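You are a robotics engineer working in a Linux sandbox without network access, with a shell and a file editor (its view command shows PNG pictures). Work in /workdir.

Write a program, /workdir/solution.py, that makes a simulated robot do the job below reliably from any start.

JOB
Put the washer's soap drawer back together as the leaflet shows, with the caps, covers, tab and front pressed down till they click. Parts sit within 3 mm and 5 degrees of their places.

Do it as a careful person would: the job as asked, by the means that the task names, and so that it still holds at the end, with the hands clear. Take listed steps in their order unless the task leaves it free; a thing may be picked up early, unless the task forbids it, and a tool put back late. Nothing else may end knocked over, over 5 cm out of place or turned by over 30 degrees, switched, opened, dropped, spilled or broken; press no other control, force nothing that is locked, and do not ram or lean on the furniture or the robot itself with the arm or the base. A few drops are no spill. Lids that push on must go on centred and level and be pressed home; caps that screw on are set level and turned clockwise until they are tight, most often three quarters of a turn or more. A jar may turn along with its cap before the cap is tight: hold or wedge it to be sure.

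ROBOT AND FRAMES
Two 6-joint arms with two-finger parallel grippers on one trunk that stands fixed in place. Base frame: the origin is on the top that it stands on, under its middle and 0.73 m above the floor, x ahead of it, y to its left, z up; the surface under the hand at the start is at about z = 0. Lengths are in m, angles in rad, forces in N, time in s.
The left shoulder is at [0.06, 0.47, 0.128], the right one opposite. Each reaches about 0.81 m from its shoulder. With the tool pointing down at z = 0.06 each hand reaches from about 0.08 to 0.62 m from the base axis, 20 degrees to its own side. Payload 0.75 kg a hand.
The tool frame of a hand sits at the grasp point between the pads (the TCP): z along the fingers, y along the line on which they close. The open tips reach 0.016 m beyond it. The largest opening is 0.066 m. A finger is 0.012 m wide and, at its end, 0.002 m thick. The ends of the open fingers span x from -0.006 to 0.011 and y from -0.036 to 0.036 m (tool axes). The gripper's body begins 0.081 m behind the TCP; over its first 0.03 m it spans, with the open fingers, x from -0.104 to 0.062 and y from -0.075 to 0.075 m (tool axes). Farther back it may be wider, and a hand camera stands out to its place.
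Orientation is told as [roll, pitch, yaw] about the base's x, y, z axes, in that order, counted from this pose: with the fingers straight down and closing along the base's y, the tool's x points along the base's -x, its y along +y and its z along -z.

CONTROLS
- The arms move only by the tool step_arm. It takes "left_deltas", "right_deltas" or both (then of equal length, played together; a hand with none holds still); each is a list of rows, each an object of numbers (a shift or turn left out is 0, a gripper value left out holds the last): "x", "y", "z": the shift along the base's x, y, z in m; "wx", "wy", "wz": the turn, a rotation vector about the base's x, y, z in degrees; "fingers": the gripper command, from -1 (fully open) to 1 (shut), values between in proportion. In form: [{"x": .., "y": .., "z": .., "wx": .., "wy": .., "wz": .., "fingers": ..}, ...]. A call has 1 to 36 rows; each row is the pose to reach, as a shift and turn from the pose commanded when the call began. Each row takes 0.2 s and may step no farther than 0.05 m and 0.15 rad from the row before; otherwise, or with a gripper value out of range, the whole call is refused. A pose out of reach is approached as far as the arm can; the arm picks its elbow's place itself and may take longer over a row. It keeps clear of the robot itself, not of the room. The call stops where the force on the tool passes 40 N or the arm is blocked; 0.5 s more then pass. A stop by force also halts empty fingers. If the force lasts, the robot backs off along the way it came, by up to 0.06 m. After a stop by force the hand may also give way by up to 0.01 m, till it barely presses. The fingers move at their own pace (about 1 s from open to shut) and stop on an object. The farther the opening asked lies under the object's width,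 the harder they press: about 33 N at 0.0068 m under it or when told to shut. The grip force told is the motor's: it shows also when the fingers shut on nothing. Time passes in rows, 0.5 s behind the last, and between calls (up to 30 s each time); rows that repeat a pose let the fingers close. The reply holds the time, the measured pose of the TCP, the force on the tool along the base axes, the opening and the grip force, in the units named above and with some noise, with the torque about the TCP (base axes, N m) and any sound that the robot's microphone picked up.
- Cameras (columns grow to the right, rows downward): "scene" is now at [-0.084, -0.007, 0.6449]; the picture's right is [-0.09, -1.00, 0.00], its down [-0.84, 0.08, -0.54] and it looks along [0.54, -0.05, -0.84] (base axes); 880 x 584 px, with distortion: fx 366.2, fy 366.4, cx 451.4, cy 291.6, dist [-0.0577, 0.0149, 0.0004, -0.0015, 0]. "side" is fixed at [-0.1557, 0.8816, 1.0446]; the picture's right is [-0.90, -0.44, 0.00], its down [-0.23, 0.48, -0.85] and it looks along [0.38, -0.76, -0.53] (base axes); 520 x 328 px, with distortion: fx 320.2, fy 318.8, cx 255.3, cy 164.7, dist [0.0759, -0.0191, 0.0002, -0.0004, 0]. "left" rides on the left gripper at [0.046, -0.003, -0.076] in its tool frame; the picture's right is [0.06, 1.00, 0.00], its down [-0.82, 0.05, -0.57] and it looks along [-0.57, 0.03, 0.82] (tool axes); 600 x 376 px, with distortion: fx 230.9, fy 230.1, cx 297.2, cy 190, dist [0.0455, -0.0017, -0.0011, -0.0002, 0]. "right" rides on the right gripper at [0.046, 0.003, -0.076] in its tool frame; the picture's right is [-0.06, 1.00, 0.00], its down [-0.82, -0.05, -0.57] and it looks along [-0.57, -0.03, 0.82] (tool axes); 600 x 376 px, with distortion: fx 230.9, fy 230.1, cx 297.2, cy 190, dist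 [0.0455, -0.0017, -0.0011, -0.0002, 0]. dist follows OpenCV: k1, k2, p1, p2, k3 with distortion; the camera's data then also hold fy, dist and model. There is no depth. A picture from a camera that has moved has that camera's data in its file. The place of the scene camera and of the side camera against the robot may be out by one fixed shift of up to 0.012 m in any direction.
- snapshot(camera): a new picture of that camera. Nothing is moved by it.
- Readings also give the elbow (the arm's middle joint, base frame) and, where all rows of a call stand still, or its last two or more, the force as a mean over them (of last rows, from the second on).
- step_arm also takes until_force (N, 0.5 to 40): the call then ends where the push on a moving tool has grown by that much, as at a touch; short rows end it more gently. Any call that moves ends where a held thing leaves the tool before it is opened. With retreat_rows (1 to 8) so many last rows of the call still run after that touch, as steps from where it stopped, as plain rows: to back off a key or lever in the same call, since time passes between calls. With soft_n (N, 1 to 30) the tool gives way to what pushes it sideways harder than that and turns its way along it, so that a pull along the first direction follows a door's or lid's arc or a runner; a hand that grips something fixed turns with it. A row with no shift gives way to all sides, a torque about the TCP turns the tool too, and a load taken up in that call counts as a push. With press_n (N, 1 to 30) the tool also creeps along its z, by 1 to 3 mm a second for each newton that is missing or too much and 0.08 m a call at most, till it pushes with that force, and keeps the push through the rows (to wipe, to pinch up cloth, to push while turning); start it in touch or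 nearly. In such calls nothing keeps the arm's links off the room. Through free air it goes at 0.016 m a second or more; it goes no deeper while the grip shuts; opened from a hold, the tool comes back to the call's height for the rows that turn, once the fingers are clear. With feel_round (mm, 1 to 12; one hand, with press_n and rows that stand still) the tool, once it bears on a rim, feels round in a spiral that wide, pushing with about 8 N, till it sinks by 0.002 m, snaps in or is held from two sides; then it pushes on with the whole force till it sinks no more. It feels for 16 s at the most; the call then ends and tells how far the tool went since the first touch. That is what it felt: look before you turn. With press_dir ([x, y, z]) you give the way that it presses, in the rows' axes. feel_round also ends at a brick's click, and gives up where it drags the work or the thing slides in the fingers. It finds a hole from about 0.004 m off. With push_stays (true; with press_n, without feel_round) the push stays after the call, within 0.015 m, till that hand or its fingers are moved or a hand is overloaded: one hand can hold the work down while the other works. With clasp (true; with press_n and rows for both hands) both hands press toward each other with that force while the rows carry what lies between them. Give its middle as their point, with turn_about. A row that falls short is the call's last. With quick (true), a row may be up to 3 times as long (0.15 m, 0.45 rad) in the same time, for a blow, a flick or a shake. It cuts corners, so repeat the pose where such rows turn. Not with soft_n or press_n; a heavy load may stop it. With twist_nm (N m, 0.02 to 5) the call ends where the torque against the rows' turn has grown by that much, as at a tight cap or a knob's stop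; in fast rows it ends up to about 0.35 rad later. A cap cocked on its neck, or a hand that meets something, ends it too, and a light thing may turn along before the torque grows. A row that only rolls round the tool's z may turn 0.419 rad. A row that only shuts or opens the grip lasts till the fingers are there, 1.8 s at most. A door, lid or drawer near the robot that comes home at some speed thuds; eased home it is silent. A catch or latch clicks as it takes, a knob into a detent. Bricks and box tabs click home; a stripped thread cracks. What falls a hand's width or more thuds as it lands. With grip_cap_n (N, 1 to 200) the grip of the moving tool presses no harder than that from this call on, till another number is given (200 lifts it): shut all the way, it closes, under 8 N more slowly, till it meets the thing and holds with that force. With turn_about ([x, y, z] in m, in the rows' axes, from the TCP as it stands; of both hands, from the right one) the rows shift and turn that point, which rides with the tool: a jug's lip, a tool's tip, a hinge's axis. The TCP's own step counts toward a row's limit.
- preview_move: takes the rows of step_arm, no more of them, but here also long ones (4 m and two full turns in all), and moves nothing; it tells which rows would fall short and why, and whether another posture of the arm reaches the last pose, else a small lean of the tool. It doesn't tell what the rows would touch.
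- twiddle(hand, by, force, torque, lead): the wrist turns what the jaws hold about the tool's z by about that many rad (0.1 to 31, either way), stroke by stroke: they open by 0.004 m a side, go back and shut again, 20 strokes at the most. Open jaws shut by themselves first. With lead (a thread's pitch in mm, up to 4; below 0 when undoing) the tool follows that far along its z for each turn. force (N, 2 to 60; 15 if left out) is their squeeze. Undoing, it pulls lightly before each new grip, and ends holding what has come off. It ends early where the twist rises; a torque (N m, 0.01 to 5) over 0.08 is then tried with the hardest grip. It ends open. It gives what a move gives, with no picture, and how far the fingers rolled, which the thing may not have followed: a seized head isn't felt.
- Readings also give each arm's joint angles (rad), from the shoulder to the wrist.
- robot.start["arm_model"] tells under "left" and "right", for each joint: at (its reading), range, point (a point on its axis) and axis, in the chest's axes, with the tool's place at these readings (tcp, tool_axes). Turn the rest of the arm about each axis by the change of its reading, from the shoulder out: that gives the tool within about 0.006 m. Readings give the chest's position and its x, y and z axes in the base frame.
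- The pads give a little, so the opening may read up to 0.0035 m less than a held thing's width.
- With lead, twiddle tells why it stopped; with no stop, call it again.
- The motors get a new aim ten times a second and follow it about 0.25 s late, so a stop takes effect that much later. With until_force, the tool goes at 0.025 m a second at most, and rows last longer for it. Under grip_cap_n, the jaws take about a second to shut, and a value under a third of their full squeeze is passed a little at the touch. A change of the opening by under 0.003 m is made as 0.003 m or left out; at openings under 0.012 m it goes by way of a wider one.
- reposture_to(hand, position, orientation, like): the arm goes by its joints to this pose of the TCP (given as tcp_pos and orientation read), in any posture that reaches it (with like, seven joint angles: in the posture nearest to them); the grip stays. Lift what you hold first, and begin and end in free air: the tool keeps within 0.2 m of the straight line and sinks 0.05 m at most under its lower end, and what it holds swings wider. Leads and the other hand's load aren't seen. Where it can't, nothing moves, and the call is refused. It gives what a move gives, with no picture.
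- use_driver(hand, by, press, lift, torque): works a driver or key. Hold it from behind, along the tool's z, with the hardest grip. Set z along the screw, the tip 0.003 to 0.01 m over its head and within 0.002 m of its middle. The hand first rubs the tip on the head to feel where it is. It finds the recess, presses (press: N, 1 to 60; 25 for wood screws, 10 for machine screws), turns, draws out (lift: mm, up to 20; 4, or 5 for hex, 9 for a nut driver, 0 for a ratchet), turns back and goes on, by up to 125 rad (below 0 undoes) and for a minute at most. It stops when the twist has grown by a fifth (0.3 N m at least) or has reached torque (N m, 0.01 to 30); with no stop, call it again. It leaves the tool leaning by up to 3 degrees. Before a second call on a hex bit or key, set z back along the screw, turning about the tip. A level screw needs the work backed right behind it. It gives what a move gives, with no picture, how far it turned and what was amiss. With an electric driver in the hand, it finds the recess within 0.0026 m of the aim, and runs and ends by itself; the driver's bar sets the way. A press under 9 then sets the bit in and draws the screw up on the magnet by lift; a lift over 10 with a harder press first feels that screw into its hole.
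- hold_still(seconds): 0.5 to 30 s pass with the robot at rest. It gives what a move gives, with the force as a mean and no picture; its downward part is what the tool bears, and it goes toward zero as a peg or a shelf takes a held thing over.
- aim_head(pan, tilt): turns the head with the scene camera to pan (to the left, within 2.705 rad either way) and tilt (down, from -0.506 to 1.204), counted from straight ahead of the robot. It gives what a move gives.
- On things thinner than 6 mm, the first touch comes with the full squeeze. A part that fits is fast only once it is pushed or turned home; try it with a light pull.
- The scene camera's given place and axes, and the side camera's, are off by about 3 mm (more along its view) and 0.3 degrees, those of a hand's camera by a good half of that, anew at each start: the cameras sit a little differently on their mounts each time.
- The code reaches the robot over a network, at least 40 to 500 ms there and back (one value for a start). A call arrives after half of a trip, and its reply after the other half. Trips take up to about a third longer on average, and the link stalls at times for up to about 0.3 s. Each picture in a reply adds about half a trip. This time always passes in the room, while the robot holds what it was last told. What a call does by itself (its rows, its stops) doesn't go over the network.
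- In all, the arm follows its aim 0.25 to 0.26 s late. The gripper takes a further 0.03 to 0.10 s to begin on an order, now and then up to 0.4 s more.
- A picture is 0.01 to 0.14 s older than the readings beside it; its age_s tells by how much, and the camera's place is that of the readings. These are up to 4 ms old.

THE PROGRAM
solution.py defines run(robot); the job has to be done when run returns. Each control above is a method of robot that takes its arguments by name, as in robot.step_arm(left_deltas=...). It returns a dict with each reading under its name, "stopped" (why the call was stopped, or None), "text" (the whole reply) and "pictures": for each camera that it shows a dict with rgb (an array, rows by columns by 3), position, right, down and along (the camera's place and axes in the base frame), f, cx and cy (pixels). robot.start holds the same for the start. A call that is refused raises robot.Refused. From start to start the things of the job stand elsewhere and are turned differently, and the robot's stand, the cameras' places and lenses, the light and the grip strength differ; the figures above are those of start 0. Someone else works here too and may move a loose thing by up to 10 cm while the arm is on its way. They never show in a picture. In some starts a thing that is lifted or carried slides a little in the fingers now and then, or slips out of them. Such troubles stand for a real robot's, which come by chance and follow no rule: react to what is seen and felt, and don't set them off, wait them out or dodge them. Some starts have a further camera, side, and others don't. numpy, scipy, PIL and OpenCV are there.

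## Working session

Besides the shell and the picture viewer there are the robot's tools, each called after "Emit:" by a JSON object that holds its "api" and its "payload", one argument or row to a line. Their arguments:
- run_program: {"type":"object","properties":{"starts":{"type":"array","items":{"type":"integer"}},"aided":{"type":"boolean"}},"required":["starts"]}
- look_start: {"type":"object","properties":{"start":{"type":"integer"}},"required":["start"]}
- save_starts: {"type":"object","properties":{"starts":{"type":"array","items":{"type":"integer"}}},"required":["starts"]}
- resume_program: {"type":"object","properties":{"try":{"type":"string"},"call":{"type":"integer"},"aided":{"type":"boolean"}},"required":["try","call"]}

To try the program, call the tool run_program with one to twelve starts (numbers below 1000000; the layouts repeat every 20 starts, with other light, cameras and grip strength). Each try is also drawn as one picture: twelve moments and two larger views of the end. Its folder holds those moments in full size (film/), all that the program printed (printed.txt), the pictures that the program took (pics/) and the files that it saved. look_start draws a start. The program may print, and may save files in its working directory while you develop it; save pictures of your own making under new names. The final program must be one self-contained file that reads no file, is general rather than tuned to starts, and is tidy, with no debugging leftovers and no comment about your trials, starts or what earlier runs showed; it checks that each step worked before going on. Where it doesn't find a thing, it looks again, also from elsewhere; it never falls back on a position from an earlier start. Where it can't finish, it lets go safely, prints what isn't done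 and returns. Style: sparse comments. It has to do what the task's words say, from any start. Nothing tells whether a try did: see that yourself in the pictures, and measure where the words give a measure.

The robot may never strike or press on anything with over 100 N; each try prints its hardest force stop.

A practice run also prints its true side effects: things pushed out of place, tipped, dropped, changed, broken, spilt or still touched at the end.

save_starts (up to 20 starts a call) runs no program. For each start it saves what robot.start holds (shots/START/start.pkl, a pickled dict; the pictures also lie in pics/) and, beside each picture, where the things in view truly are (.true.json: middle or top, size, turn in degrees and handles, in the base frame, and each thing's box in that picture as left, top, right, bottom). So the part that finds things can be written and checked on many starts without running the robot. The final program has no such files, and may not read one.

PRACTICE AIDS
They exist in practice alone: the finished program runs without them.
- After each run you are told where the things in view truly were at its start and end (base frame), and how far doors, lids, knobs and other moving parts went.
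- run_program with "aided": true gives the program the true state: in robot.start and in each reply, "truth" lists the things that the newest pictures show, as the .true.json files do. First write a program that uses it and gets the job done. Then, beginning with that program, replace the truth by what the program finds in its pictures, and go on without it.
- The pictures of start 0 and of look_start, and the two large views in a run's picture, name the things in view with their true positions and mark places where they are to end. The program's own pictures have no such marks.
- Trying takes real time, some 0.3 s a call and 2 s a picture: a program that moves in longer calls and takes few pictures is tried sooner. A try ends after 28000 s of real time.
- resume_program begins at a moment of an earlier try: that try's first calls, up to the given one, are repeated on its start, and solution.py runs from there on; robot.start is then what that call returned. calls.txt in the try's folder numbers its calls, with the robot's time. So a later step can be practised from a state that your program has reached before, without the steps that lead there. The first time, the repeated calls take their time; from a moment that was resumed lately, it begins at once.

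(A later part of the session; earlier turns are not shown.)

View /workdir/v/a.png

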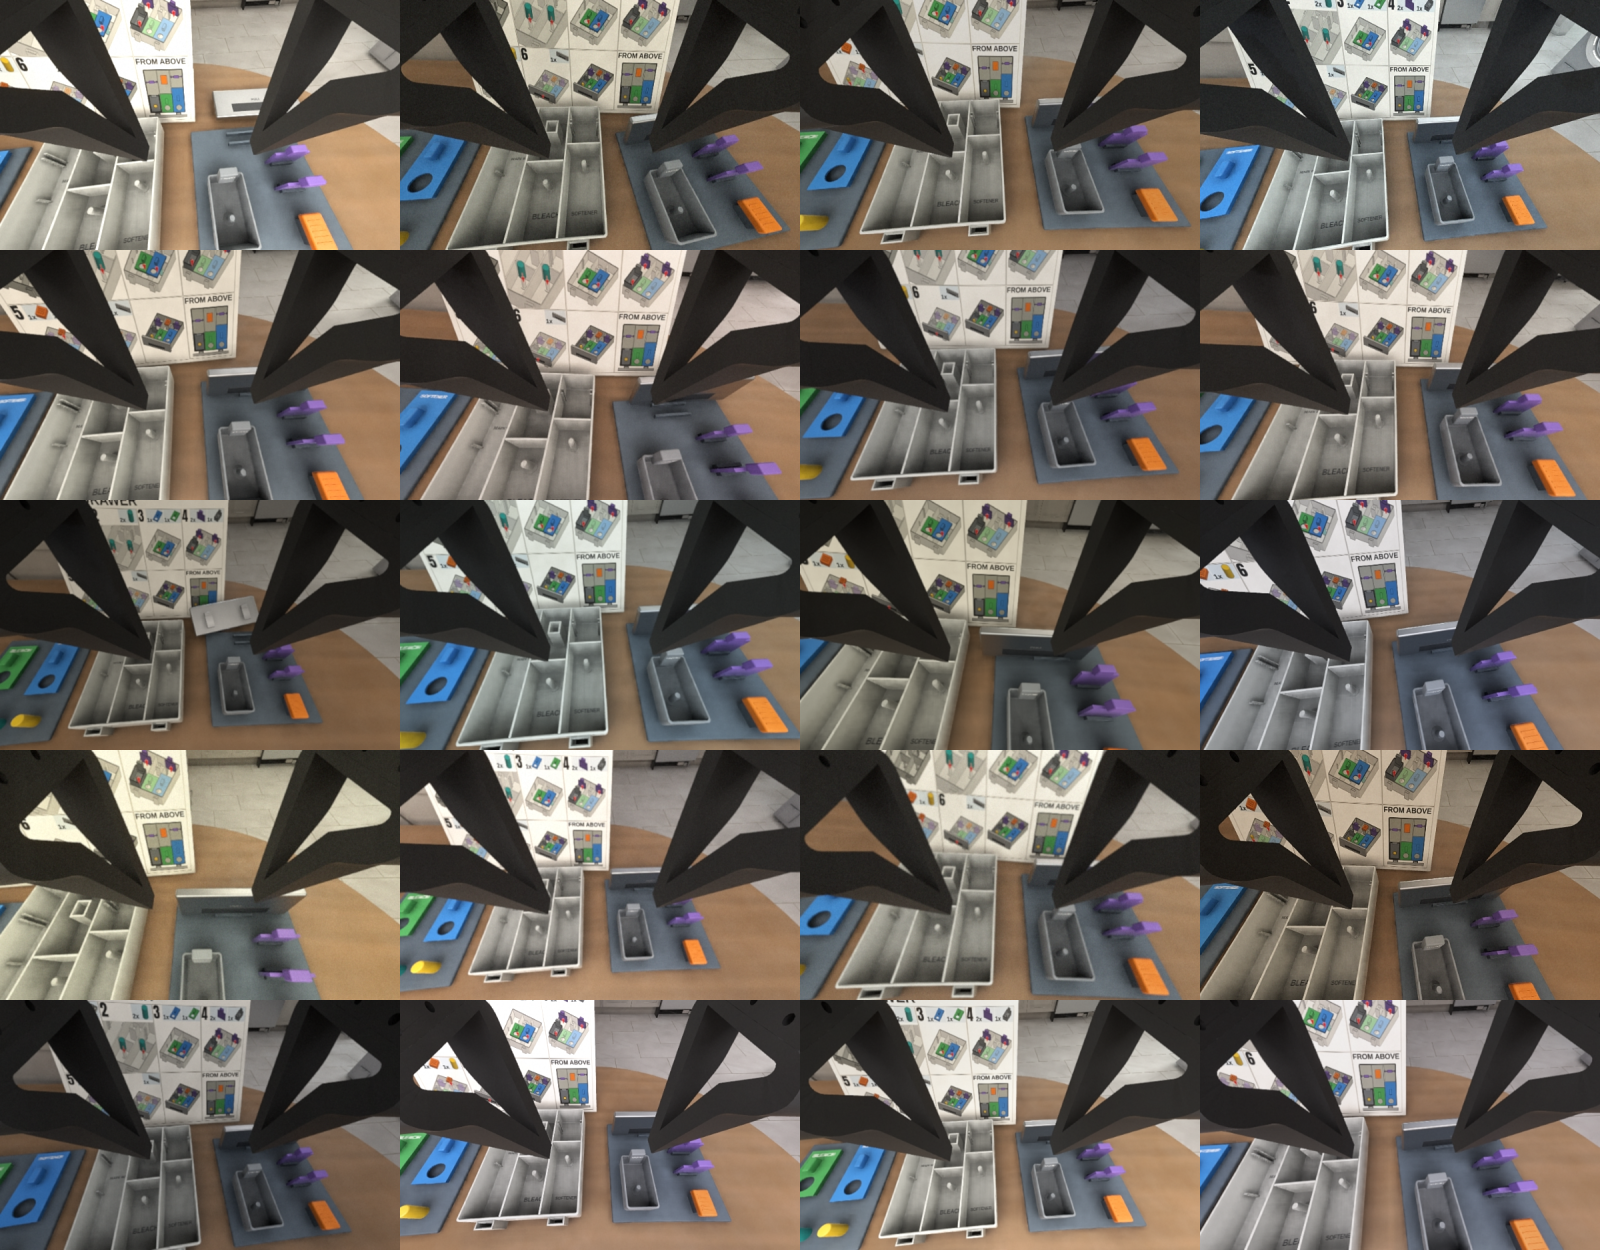

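```bash
cd /workdir; mkdir -p dev; cat > dev/base0.py <<'EOF'
import numpy as np, pickle, time, cv2
from scipy.spatial.transform import Rotation as Rot
R0=np.diag([-1.,1,-1])
def ori(rpy): return Rot.from_euler('xyz',rpy).as_matrix()@R0
def grip(yaw,tilt,roll=0): return ori(np.radians([roll,-tilt,yaw]))
class Dev:
    def __init__(s,robot):
        s.robot=robot; st=robot.start; s.last=st; s.log=[]; s.calls=[]
        s.cmd={h:(np.array(st[h+'_tcp_pos']),ori(st[h+'_orientation'])) for h in('left','right')}
    def reach(s,h,p,R):
        return np.linalg.norm(np.array(p)-0.2*R[:,2]-[0.06,0.47 if h=='left' else -0.47,0.128])
    def move(s,h,p,R=None,f=None,step=0.04,hold=2,**kw):
        p0,Ra=s.cmd[h]; p=np.array(p,float)
        if R is None: R=Ra
        if s.reach(h,p,R)>0.597: print('SKIP',h,p); return None
        rv=Rot.from_matrix(R@Ra.T).as_rotvec()
        n=int(max(np.linalg.norm(p-p0)/step,np.linalg.norm(rv)/0.14))+1
        rows=[]
        for i in list(range(1,n+1))+[n]*hold:
            d=(p-p0)*i/n; w=np.degrees(rv)*i/n
            r=dict(x=d[0],y=d[1],z=d[2],wx=w[0],wy=w[1],wz=w[2])
            if f is not None: r['fingers']=f
            rows.append({k:float(v) for k,v in r.items()})
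        r=s.robot.step_arm(**{h+'_deltas':rows},**kw)
        s.last=r; s.calls.append((h,p,R,r))
        extra=[l for l in r['text'].split('\n') if not l.startswith(('left_','right_','chest','head','t:')) and 'joints allow' not in l]
        print(h,np.round(p,4),'->',r[h+'_tcp_pos'],r[h+'_orientation'],r[h+'_contact_force'],r[h+'_gripper_width'],r[h+'_gripper_force'],r['stopped'],extra)
        s.cmd[h]=(p,R)
        return r
    def snap(s,c,tag=''):
        r=s.robot.snapshot(camera=c)
        s.log.append(dict(cam=c,tag=tag,pic=r['pictures'][c],read={k:v for k,v in s.last.items() if k not in('pictures','text')},truth=r.get('truth')))
    def save(s): pickle.dump((s.log,s.calls),open('log.pkl','wb'))
EOF
cat > dev/e1.py <<'EOF'
def run(robot):
    D=Dev(robot)
    D.move('left',[0.25,0.33,0.22],grip(0,0))
    D.move('right',[0.3,-0.35,0.22],grip(0,0))
    D.snap('scene')
    def v(h,p,yaw,tilt,tag):
        if D.move(h,p,grip(yaw,tilt)): D.snap(h,tag)
    for p,y,t in [([0.34,-0.065,0.15],0,-25),([0.30,-0.065,0.12],0,-25),([0.40,-0.065,0.11],0,-25),([0.45,-0.10,0.10],0,-20),([0.45,-0.03,0.09],30,10),
                  ([0.38,-0.02,0.09],45,10),([0.32,-0.0,0.09],60,0),([0.26,-0.02,0.09],90,0),([0.36,-0.05,0.13],90,-15),([0.44,-0.05,0.09],90,0),([0.44,-0.1,0.09],90,0),([0.38,-0.12,0.09],90,0),
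                  ([0.26,-0.12,0.09],90,10),([0.22,-0.1,0.06],45,20),([0.23,-0.065,0.05],0,20),([0.28,-0.12,0.085],0,-15),([0.28,-0.02,0.085],0,-15),([0.38,-0.12,0.09],-30,0),([0.42,-0.14,0.09],-60,0),([0.36,-0.16,0.11],-90,0)]:
        v('right',p,y,t,'tub')
    D.move('right',[0.36,-0.2,0.15],grip(-90,0))
    for p,y,t in [([0.36,-0.33,0.13],-90,0),([0.42,-0.38,0.12],-90,0),([0.31,-0.40,0.11],-90,0),([0.36,-0.33,0.13],-45,0),([0.36,-0.33,0.14],0,-20),([0.34,-0.265,0.11],0,-20),([0.34,-0.265,0.11],0,15),([0.35,-0.38,0.105],0,0),([0.41,-0.38,0.115],0,10),([0.44,-0.33,0.13],0,20),([0.49,-0.33,0.13],0,-20),
                  ([0.46,-0.30,0.125],45,0),([0.48,-0.30,0.125],90,0),([0.48,-0.36,0.125],90,-10),([0.37,-0.35,0.115],90,0),([0.33,-0.25,0.115],90,0),([0.28,-0.36,0.105],90,10),([0.24,-0.36,0.10],45,0),([0.24,-0.37,0.05],30,35),([0.23,-0.27,0.06],0,35)]:
        v('right',p,y,t,'rmat')
    D.move('right',[0.24,-0.3,0.2],grip(0,0))
    for p,y,t in [([0.36,0.19,0.14],0,-20),([0.30,0.19,0.08],0,0),([0.30,0.13,0.08],0,-20),([0.42,0.14,0.07],0,0),([0.42,0.23,0.07],0,0),([0.41,0.22,0.07],-45,10),([0.40,0.13,0.08],-90,0),([0.40,0.22,0.07],-90,0),([0.40,0.27,0.06],-90,30),([0.30,0.2,0.08],-90,0),([0.25,0.18,0.05],-30,35)]:
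        v('left',p,y,t,'lmat')
    D.move('left',[0.28,0.15,0.13],grip(-30,10))
    for p,y,t in [([0.36,0.0,0.11],-45,10),([0.44,-0.02,0.1],-60,20),([0.36,-0.06,0.1],-60,25),([0.30,-0.0,0.1],-90,10),([0.32,0.02,0.1],0,0)]:
        v('left',p,y,t,'tub')
    D.save()
EOF
cat dev/base0.py dev/e1.py > solution.py
```

```text
(no output)
```

Emit:
{"api": "run_program", "payload": {
  "starts": [3],
  "aided": true
}}

```text
start 3: the program ran to its end; ended at 139 s after 114 calls; force stops 0; side effects: none; picture: runs/003_start3/film.png
truly, at the start (base frame, m): soap drawer tub middle [0.375, -0.065, 0.029], turned -90.0 degrees; flow gate middle [0.394, -0.38, 0.044], turned -91.0 degrees; flow gate middle [0.347, -0.379, 0.044], turned -91.0 degrees; liquid soap cup middle [0.327, -0.264, 0.045], turned -91.0 degrees; long siphon cap middle [0.287, 0.238, 0.029], turned -88.0 degrees; bleach cover middle [0.4, 0.231, 0.021], turned -88.0 degrees; long siphon cap middle [0.289, 0.178, 0.029], turned -88.0 degrees; softener cover middle [0.404, 0.135, 0.021], turned -88.0 degrees; short siphon cap middle [0.292, 0.118, 0.026], turned -88.0 degrees; release tab middle [0.289, -0.379, 0.024], turned -91.0 degrees; drawer front panel middle [0.456, -0.325, 0.049], turned -91.0 degrees; small drying mat middle [0.367, 0.181, 0.004], turned -88.0 degrees; ribbed drying mat middle [0.371, -0.325, 0.012], turned -91.0 degrees; soap drawer leaflet middle [0.629, -0.081, 0.133], turned -93.0 degrees
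truly, at the end (base frame, m): soap drawer tub middle [0.468, -0.189, 0.029], turned -128.0 degrees; flow gate middle [0.353, -0.447, 0.044], turned -113.0 degrees; flow gate middle [0.313, -0.43, 0.044], turned -113.0 degrees; liquid soap cup middle [0.337, -0.315, 0.045], turned -113.0 degrees; long siphon cap middle [0.287, 0.238, 0.029], turned -88.0 degrees; bleach cover middle [0.4, 0.231, 0.021], turned -88.0 degrees; long siphon cap middle [0.289, 0.178, 0.029], turned -88.0 degrees; softener cover middle [0.404, 0.135, 0.021], turned -88.0 degrees; short siphon cap middle [0.292, 0.118, 0.026], turned -88.0 degrees; release tab middle [0.259, -0.407, 0.024], turned -113.0 degrees; drawer front panel middle [0.433, -0.42, 0.049], turned -113.0 degrees; small drying mat middle [0.367, 0.181, 0.004], turned -88.0 degrees; ribbed drying mat middle [0.355, -0.389, 0.012], turned -113.0 degrees; soap drawer leaflet middle [0.696, -0.133, 0.133], turned -55.0 degrees
-0.515, 0.946] [0.7, 1.1, 1.0] 0.0659 0.2 None ['stops so far: 1']
right [ 0.23 -0.27  0.06] -> [0.1506, -0.2217, 0.0636] [-0.26, -0.513, 0.44] [0.1, -2.9, -0.2] 0.0659 0.0 None ['stops so far: 1']
right [ 0.24 -0.3   0.2 ] -> [0.1577, -0.2486, 0.2005] [-0.026, 0.059, 0.366] [-0.8, -1.4, -0.8] 0.0659 0.0 None ['stops so far: 1']
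left [0.36 0.19 0.14] -> [0.3594, 0.1953, 0.1424] [-0.004, 0.356, 0.005] [-3.0, 2.1, -1.6] 0.0659 0.2 None ['stops so far: 1']
left [0.3  0.19 0.08] -> [0.3001, 0.1915, 0.0811] [0.0, 0.012, 0.0] [1.7, -1.7, 0.1] 0.0659 0.0 None ['stops so far: 1']
left [0.3  0.13 0.08] -> [0.2956, 0.1331, 0.0817] [0.005, 0.351, 0.007] [-1.9, 3.2, -0.7] 0.0659 0.1 None ['stops so far: 1']
left [0.42 0.14 0.07] -> [0.4146, 0.1429, 0.0698] [0.002, 0.012, 0.005] [-3.1, 2.6, -0.1] 0.0659 0.0 None ['stops so far: 1']
left [0.42 0.23 0.07] -> [0.4183, 0.2324, 0.0671] [-0.002, 0.016, 0.007] [3.1, -3.1, -0.2] 0.0659 0.1 None ['stops so far: 1']
left [0.41 0.22 0.07] -> [0.4086, 0.2234, 0.0683] [-0.022, -0.157, -0.773] [3.3, -2.4, -0.4] 0.0659 0.1 None ['stops so far: 1']
left [0.4  0.13 0.08] -> [0.397, 0.1351, 0.0803] [-0.038, 0.009, -1.559] [-3.0, 3.4, -0.9] 0.0659 0.0 None ['stops so far: 1']
left [0.4  0.22 0.07] -> [0.3986, 0.2201, 0.0673] [-0.044, 0.011, -1.565] [3.0, -2.1, 0.0] 0.0659 0.1 None ['stops so far: 1']
left [0.4  0.27 0.06] -> [0.3979, 0.2707, 0.0602] [-0.051, -0.522, -1.557] [2.8, -0.6, -0.3] 0.0659 0.1 None ['stops so far: 1']
left [0.3  0.2  0.08] -> [0.2971, 0.2059, 0.0843] [-0.029, 0.003, -1.567] [-1.4, 2.5, -0.2] 0.0659 0.0 None ['stops so far: 1']
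left [0.25 0.18 0.05] -> [0.2515, 0.181, 0.0584] [-0.021, -0.618, -0.515] [0.5, -0.3, 1.1] 0.0659 0.1 None ['stops so far: 1']
left [0.28 0.15 0.13] -> [0.2759, 0.1536, 0.1301] [-0.009, -0.163, -0.525] [-2.7, 3.0, -1.7] 0.0659 0.0 None ['stops so far: 1']
left [0.36 0.   0.11] -> [0.3587, 0.0051, 0.1066] [-0.016, -0.157, -0.773] [-1.6, 4.4, -1.0] 0.0659 0.1 None ['stops so far: 1']
left [ 0.44 -0.02  0.1 ] -> [0.4358, -0.0151, 0.0968] [-0.026, -0.323, -1.037] [-4.4, 3.8, -1.4] 0.0659 0.0 None ['stops so far: 1']
left [ 0.36 -0.06  0.1 ] -> [0.3568, -0.0579, 0.0849] [-0.024, -0.4, -1.046] [3.3, -5.6, -0.6] 0.0659 0.0 None ['stops so far: 1']
left [ 0.3 -0.   0.1] -> [0.3026, 0.0021, 0.0924] [-0.038, -0.152, -1.55] [2.7, -4.2, 0.0] 0.0659 0.0 None ['stops so far: 1']
left [0.32 0.02 0.1 ] -> [0.3147, 0.024, 0.0999] [0.005, 0.002, -0.003] [-2.9, 5.2, -1.1] 0.0659 0.1 None ['stops so far: 1']
```

```bash
cd /workdir; head -24 runs/003_start3/printed.txt | cut -c1-330; python3 -c "
import pickle
log,calls=pickle.load(open('runs/003_start3/log.pkl','rb'))
for i,l in enumerate(log[:24]): print(i,[(t['centre'],t['yaw']) for t in l['truth'] if 'tub' in t['name']])
"
```

```text
left [0.25 0.33 0.22] -> [0.25, 0.3295, 0.227] [-0.012, -0.002, 0.004] [1.9, -2.7, 1.0] 0.0659 0.0 None []
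right [ 0.3  -0.35  0.22] -> [0.2994, -0.3489, 0.2218] [0.005, 0.005, 0.0] [1.6, 0.9, 1.6] 0.0659 0.1 None []
right [ 0.34  -0.065  0.15 ] -> [0.3396, -0.067, 0.1513] [-0.002, 0.435, -0.005] [-4.0, -3.8, -1.0] 0.0659 0.0 None []
right [ 0.3   -0.065  0.12 ] -> [0.3001, -0.0673, 0.1116] [-0.019, 0.447, -0.021] [3.6, 3.0, -0.7] 0.0659 0.0 None []
SKIP right [ 0.4   -0.065  0.11 ]
SKIP right [ 0.45 -0.1   0.1 ]
right [ 0.45 -0.03  0.09] -> [0.4435, -0.0319, 0.0854] [0.003, -0.159, 0.524] [-3.9, -3.6, -0.1] 0.0659 0.1 None []
right [ 0.38 -0.02  0.09] -> [0.3769, -0.0225, 0.0776] [0.01, -0.15, 0.778] [2.9, 4.2, 0.3] 0.0659 0.2 None []
right [ 0.32 -0.    0.09] -> [0.3179, -0.0049, 0.088] [0.018, 0.012, 1.04] [-2.8, -5.4, -1.3] 0.0659 0.0 None []
right [ 0.26 -0.02  0.09] -> [0.2596, -0.0235, 0.0811] [0.031, 0.023, 1.564] [2.7, 5.1, -0.5] 0.0659 0.2 None []
right [ 0.36 -0.05  0.13] -> [0.358, -0.0546, 0.1283] [0.031, 0.269, 1.573] [-4.3, -5.8, -1.6] 0.0659 0.0 None []
right [ 0.44 -0.05  0.09] -> [0.4378, -0.0526, 0.0874] [0.028, 0.007, 1.565] [-4.7, -4.5, -1.4] 0.0659 0.1 None []
right [ 0.44 -0.1   0.09] -> [0.4367, -0.1009, 0.0768] [0.042, 0.017, 1.567] [4.7, 3.7, 0.3] 0.0659 0.0 None []
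right [ 0.38 -0.12  0.09] -> [0.3792, -0.123, 0.0821] [0.036, 0.014, 1.578] [4.2, 3.0, -0.8] 0.0659 0.0 None []
right [ 0.26 -0.12  0.09] -> [0.2597, -0.1228, 0.086] [0.026, -0.159, 1.573] [2.4, 3.1, -0.6] 0.0659 0.1 None []
right [ 0.22 -0.1   0.06] -> [0.227, -0.103, 0.066] [0.005, -0.36, 0.787] [0.8, -2.5, 8.6] 0.0659 0.0 None []
right [ 0.23  -0.065  0.05 ] -> [0.2392, -0.0695, 0.0657] [0.001, -0.385, 0.026] [-0.1, -7.7, 18.0] 0.0659 0.4 None []
right [ 0.28  -0.12   0.085] -> [0.2767, -0.1248, 0.0855] [0.002, 0.26, -0.003] [-1.9, -1.8, -0.9] 0.0659 0.0 None []
right [ 0.28  -0.02   0.085] -> [0.2795, -0.0228, 0.0829] [-0.002, 0.26, -0.002] [-2.0, -3.5, 0.3] 0.0659 0.0 None []
right [ 0.38 -0.12  0.09] -> [0.334, -0.0903, 0.0823] [-0.024, 0.058, -0.423] [-14.8, 7.1, 3.5] 0.0653 0.0 None []
right [ 0.42 -0.14  0.09] -> [0.3357, -0.0835, 0.0843] [-0.031, 0.042, -0.677] [-0.3, 4.2, -0.1] 0.0659 0.0 stopped in row 4 (right hand): the arm was blocked (hand on something outside); the commanded pose is now the measured one ['stops so far: 1', 'stopped in row 4 (right hand): the arm was blocked (hand on something outside)
right [ 0.36 -0.16  0.11] -> [0.2819, -0.1089, 0.1053] [-0.031, 0.026, -1.201] [2.1, 2.6, 0.0] 0.0659 0.0 None ['stops so far: 1']
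right [ 0.36 -0.2   0.15] -> [0.279, -0.1465, 0.1476] [-0.03, 0.03, -1.203] [2.3, 2.0, 0.5] 0.0659 0.2 None ['stops so far: 1']
right [ 0.36 -0.33  0.13] -> [0.2785, -0.2761, 0.1329] [-0.028, 0.035, -1.203] [1.6, 1.1, -0.5] 0.0659 0.1 None ['stops so far: 1']
0 [([0.375, -0.065, 0.029], -90.0)]
1 [([0.375, -0.065, 0.029], -90.0)]
2 [([0.375, -0.065, 0.029], -90.0)]
3 [([0.375, -0.065, 0.029], -90.0)]
4 [([0.375, -0.065, 0.029], -90.0)]
5 [([0.375, -0.065, 0.029], -90.0)]
6 [([0.372, -0.065, 0.029], -89.0)]
7 [([0.372, -0.065, 0.029], -89.0)]
8 [([0.372, -0.065, 0.029], -89.0)]
9 [([0.372, -0.065, 0.029], -89.0)]
10 [([0.372, -0.065, 0.029], -89.0)]
11 [([0.372, -0.065, 0.029], -89.0)]
12 [([0.35, -0.069, 0.029], -95.0)]
13 [([0.347, -0.059, 0.029], -105.0)]
14 [([0.371, -0.098, 0.029], -103.0)]
15 [([0.371, -0.098, 0.029], -103.0)]
16 [([0.435, -0.137, 0.033], -109.0)]
17 [([0.468, -0.189, 0.029], -128.0)]
18 [([0.468, -0.189, 0.029], -128.0)]
19 [([0.468, -0.189, 0.029], -128.0)]
20 [([0.468, -0.189, 0.029], -128.0)]
21 [([0.468, -0.189, 0.029], -128.0)]
22 [([0.468, -0.189, 0.029], -128.0)]
23 [([0.468, -0.189, 0.029], -128.0)]
```

View /workdir/runs/003_start3/film.png

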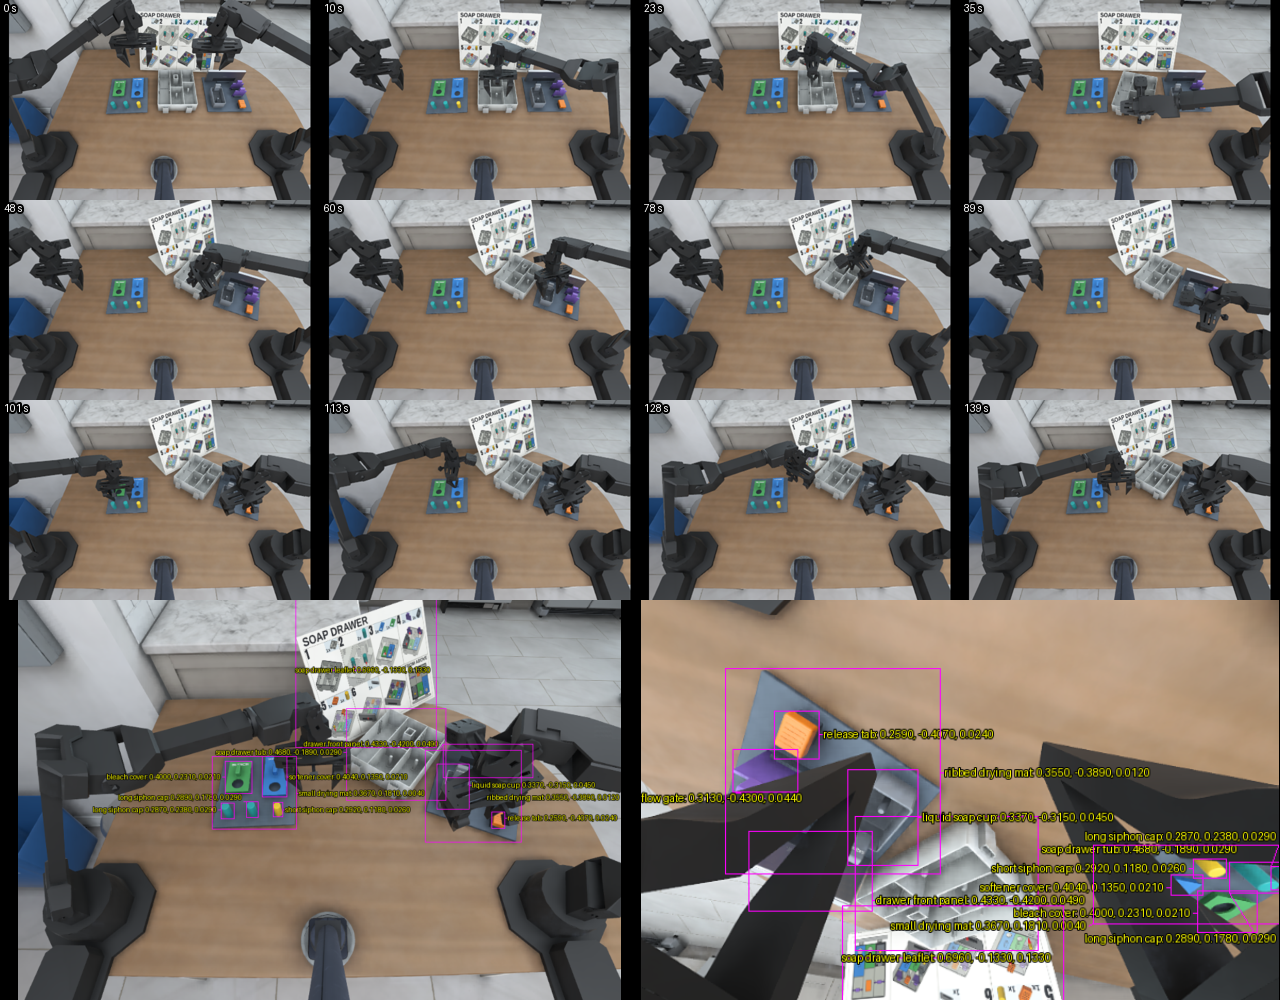

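```bash
cd /workdir
python3 -c "
import cv2,numpy as np,pickle
log,calls=pickle.load(open('runs/003_start3/log.pkl','rb'))
ims=[cv2.rotate(l['pic']['rgb'][...,::-1].copy(),cv2.ROTATE_180) for l in log[1:13]]
for i,im in enumerate(ims): cv2.putText(im,str(i+1),(5,25),0,0.9,(0,0,255),2)
cv2.imwrite('v/a.png',np.vstack([np.hstack(ims[3*i:3*i+3]) for i in range(4)]))
ims=[(i,cv2.rotate(l['pic']['rgb'][...,::-1].copy(),cv2.ROTATE_180)) for i,l in enumerate(log) if l['tag']=='lmat']
for i,im in ims: cv2.putText(im,str(i),(5,25),0,0.9,(0,0,255),2)
ims=[im for i,im in ims]; ims+=[ims[0]*0]*(12-len(ims))
cv2.imwrite('v/b.png',np.vstack([np.hstack(ims[3*i:3*i+3]) for i in range(4)]))
"
```

```text
(no output)
```

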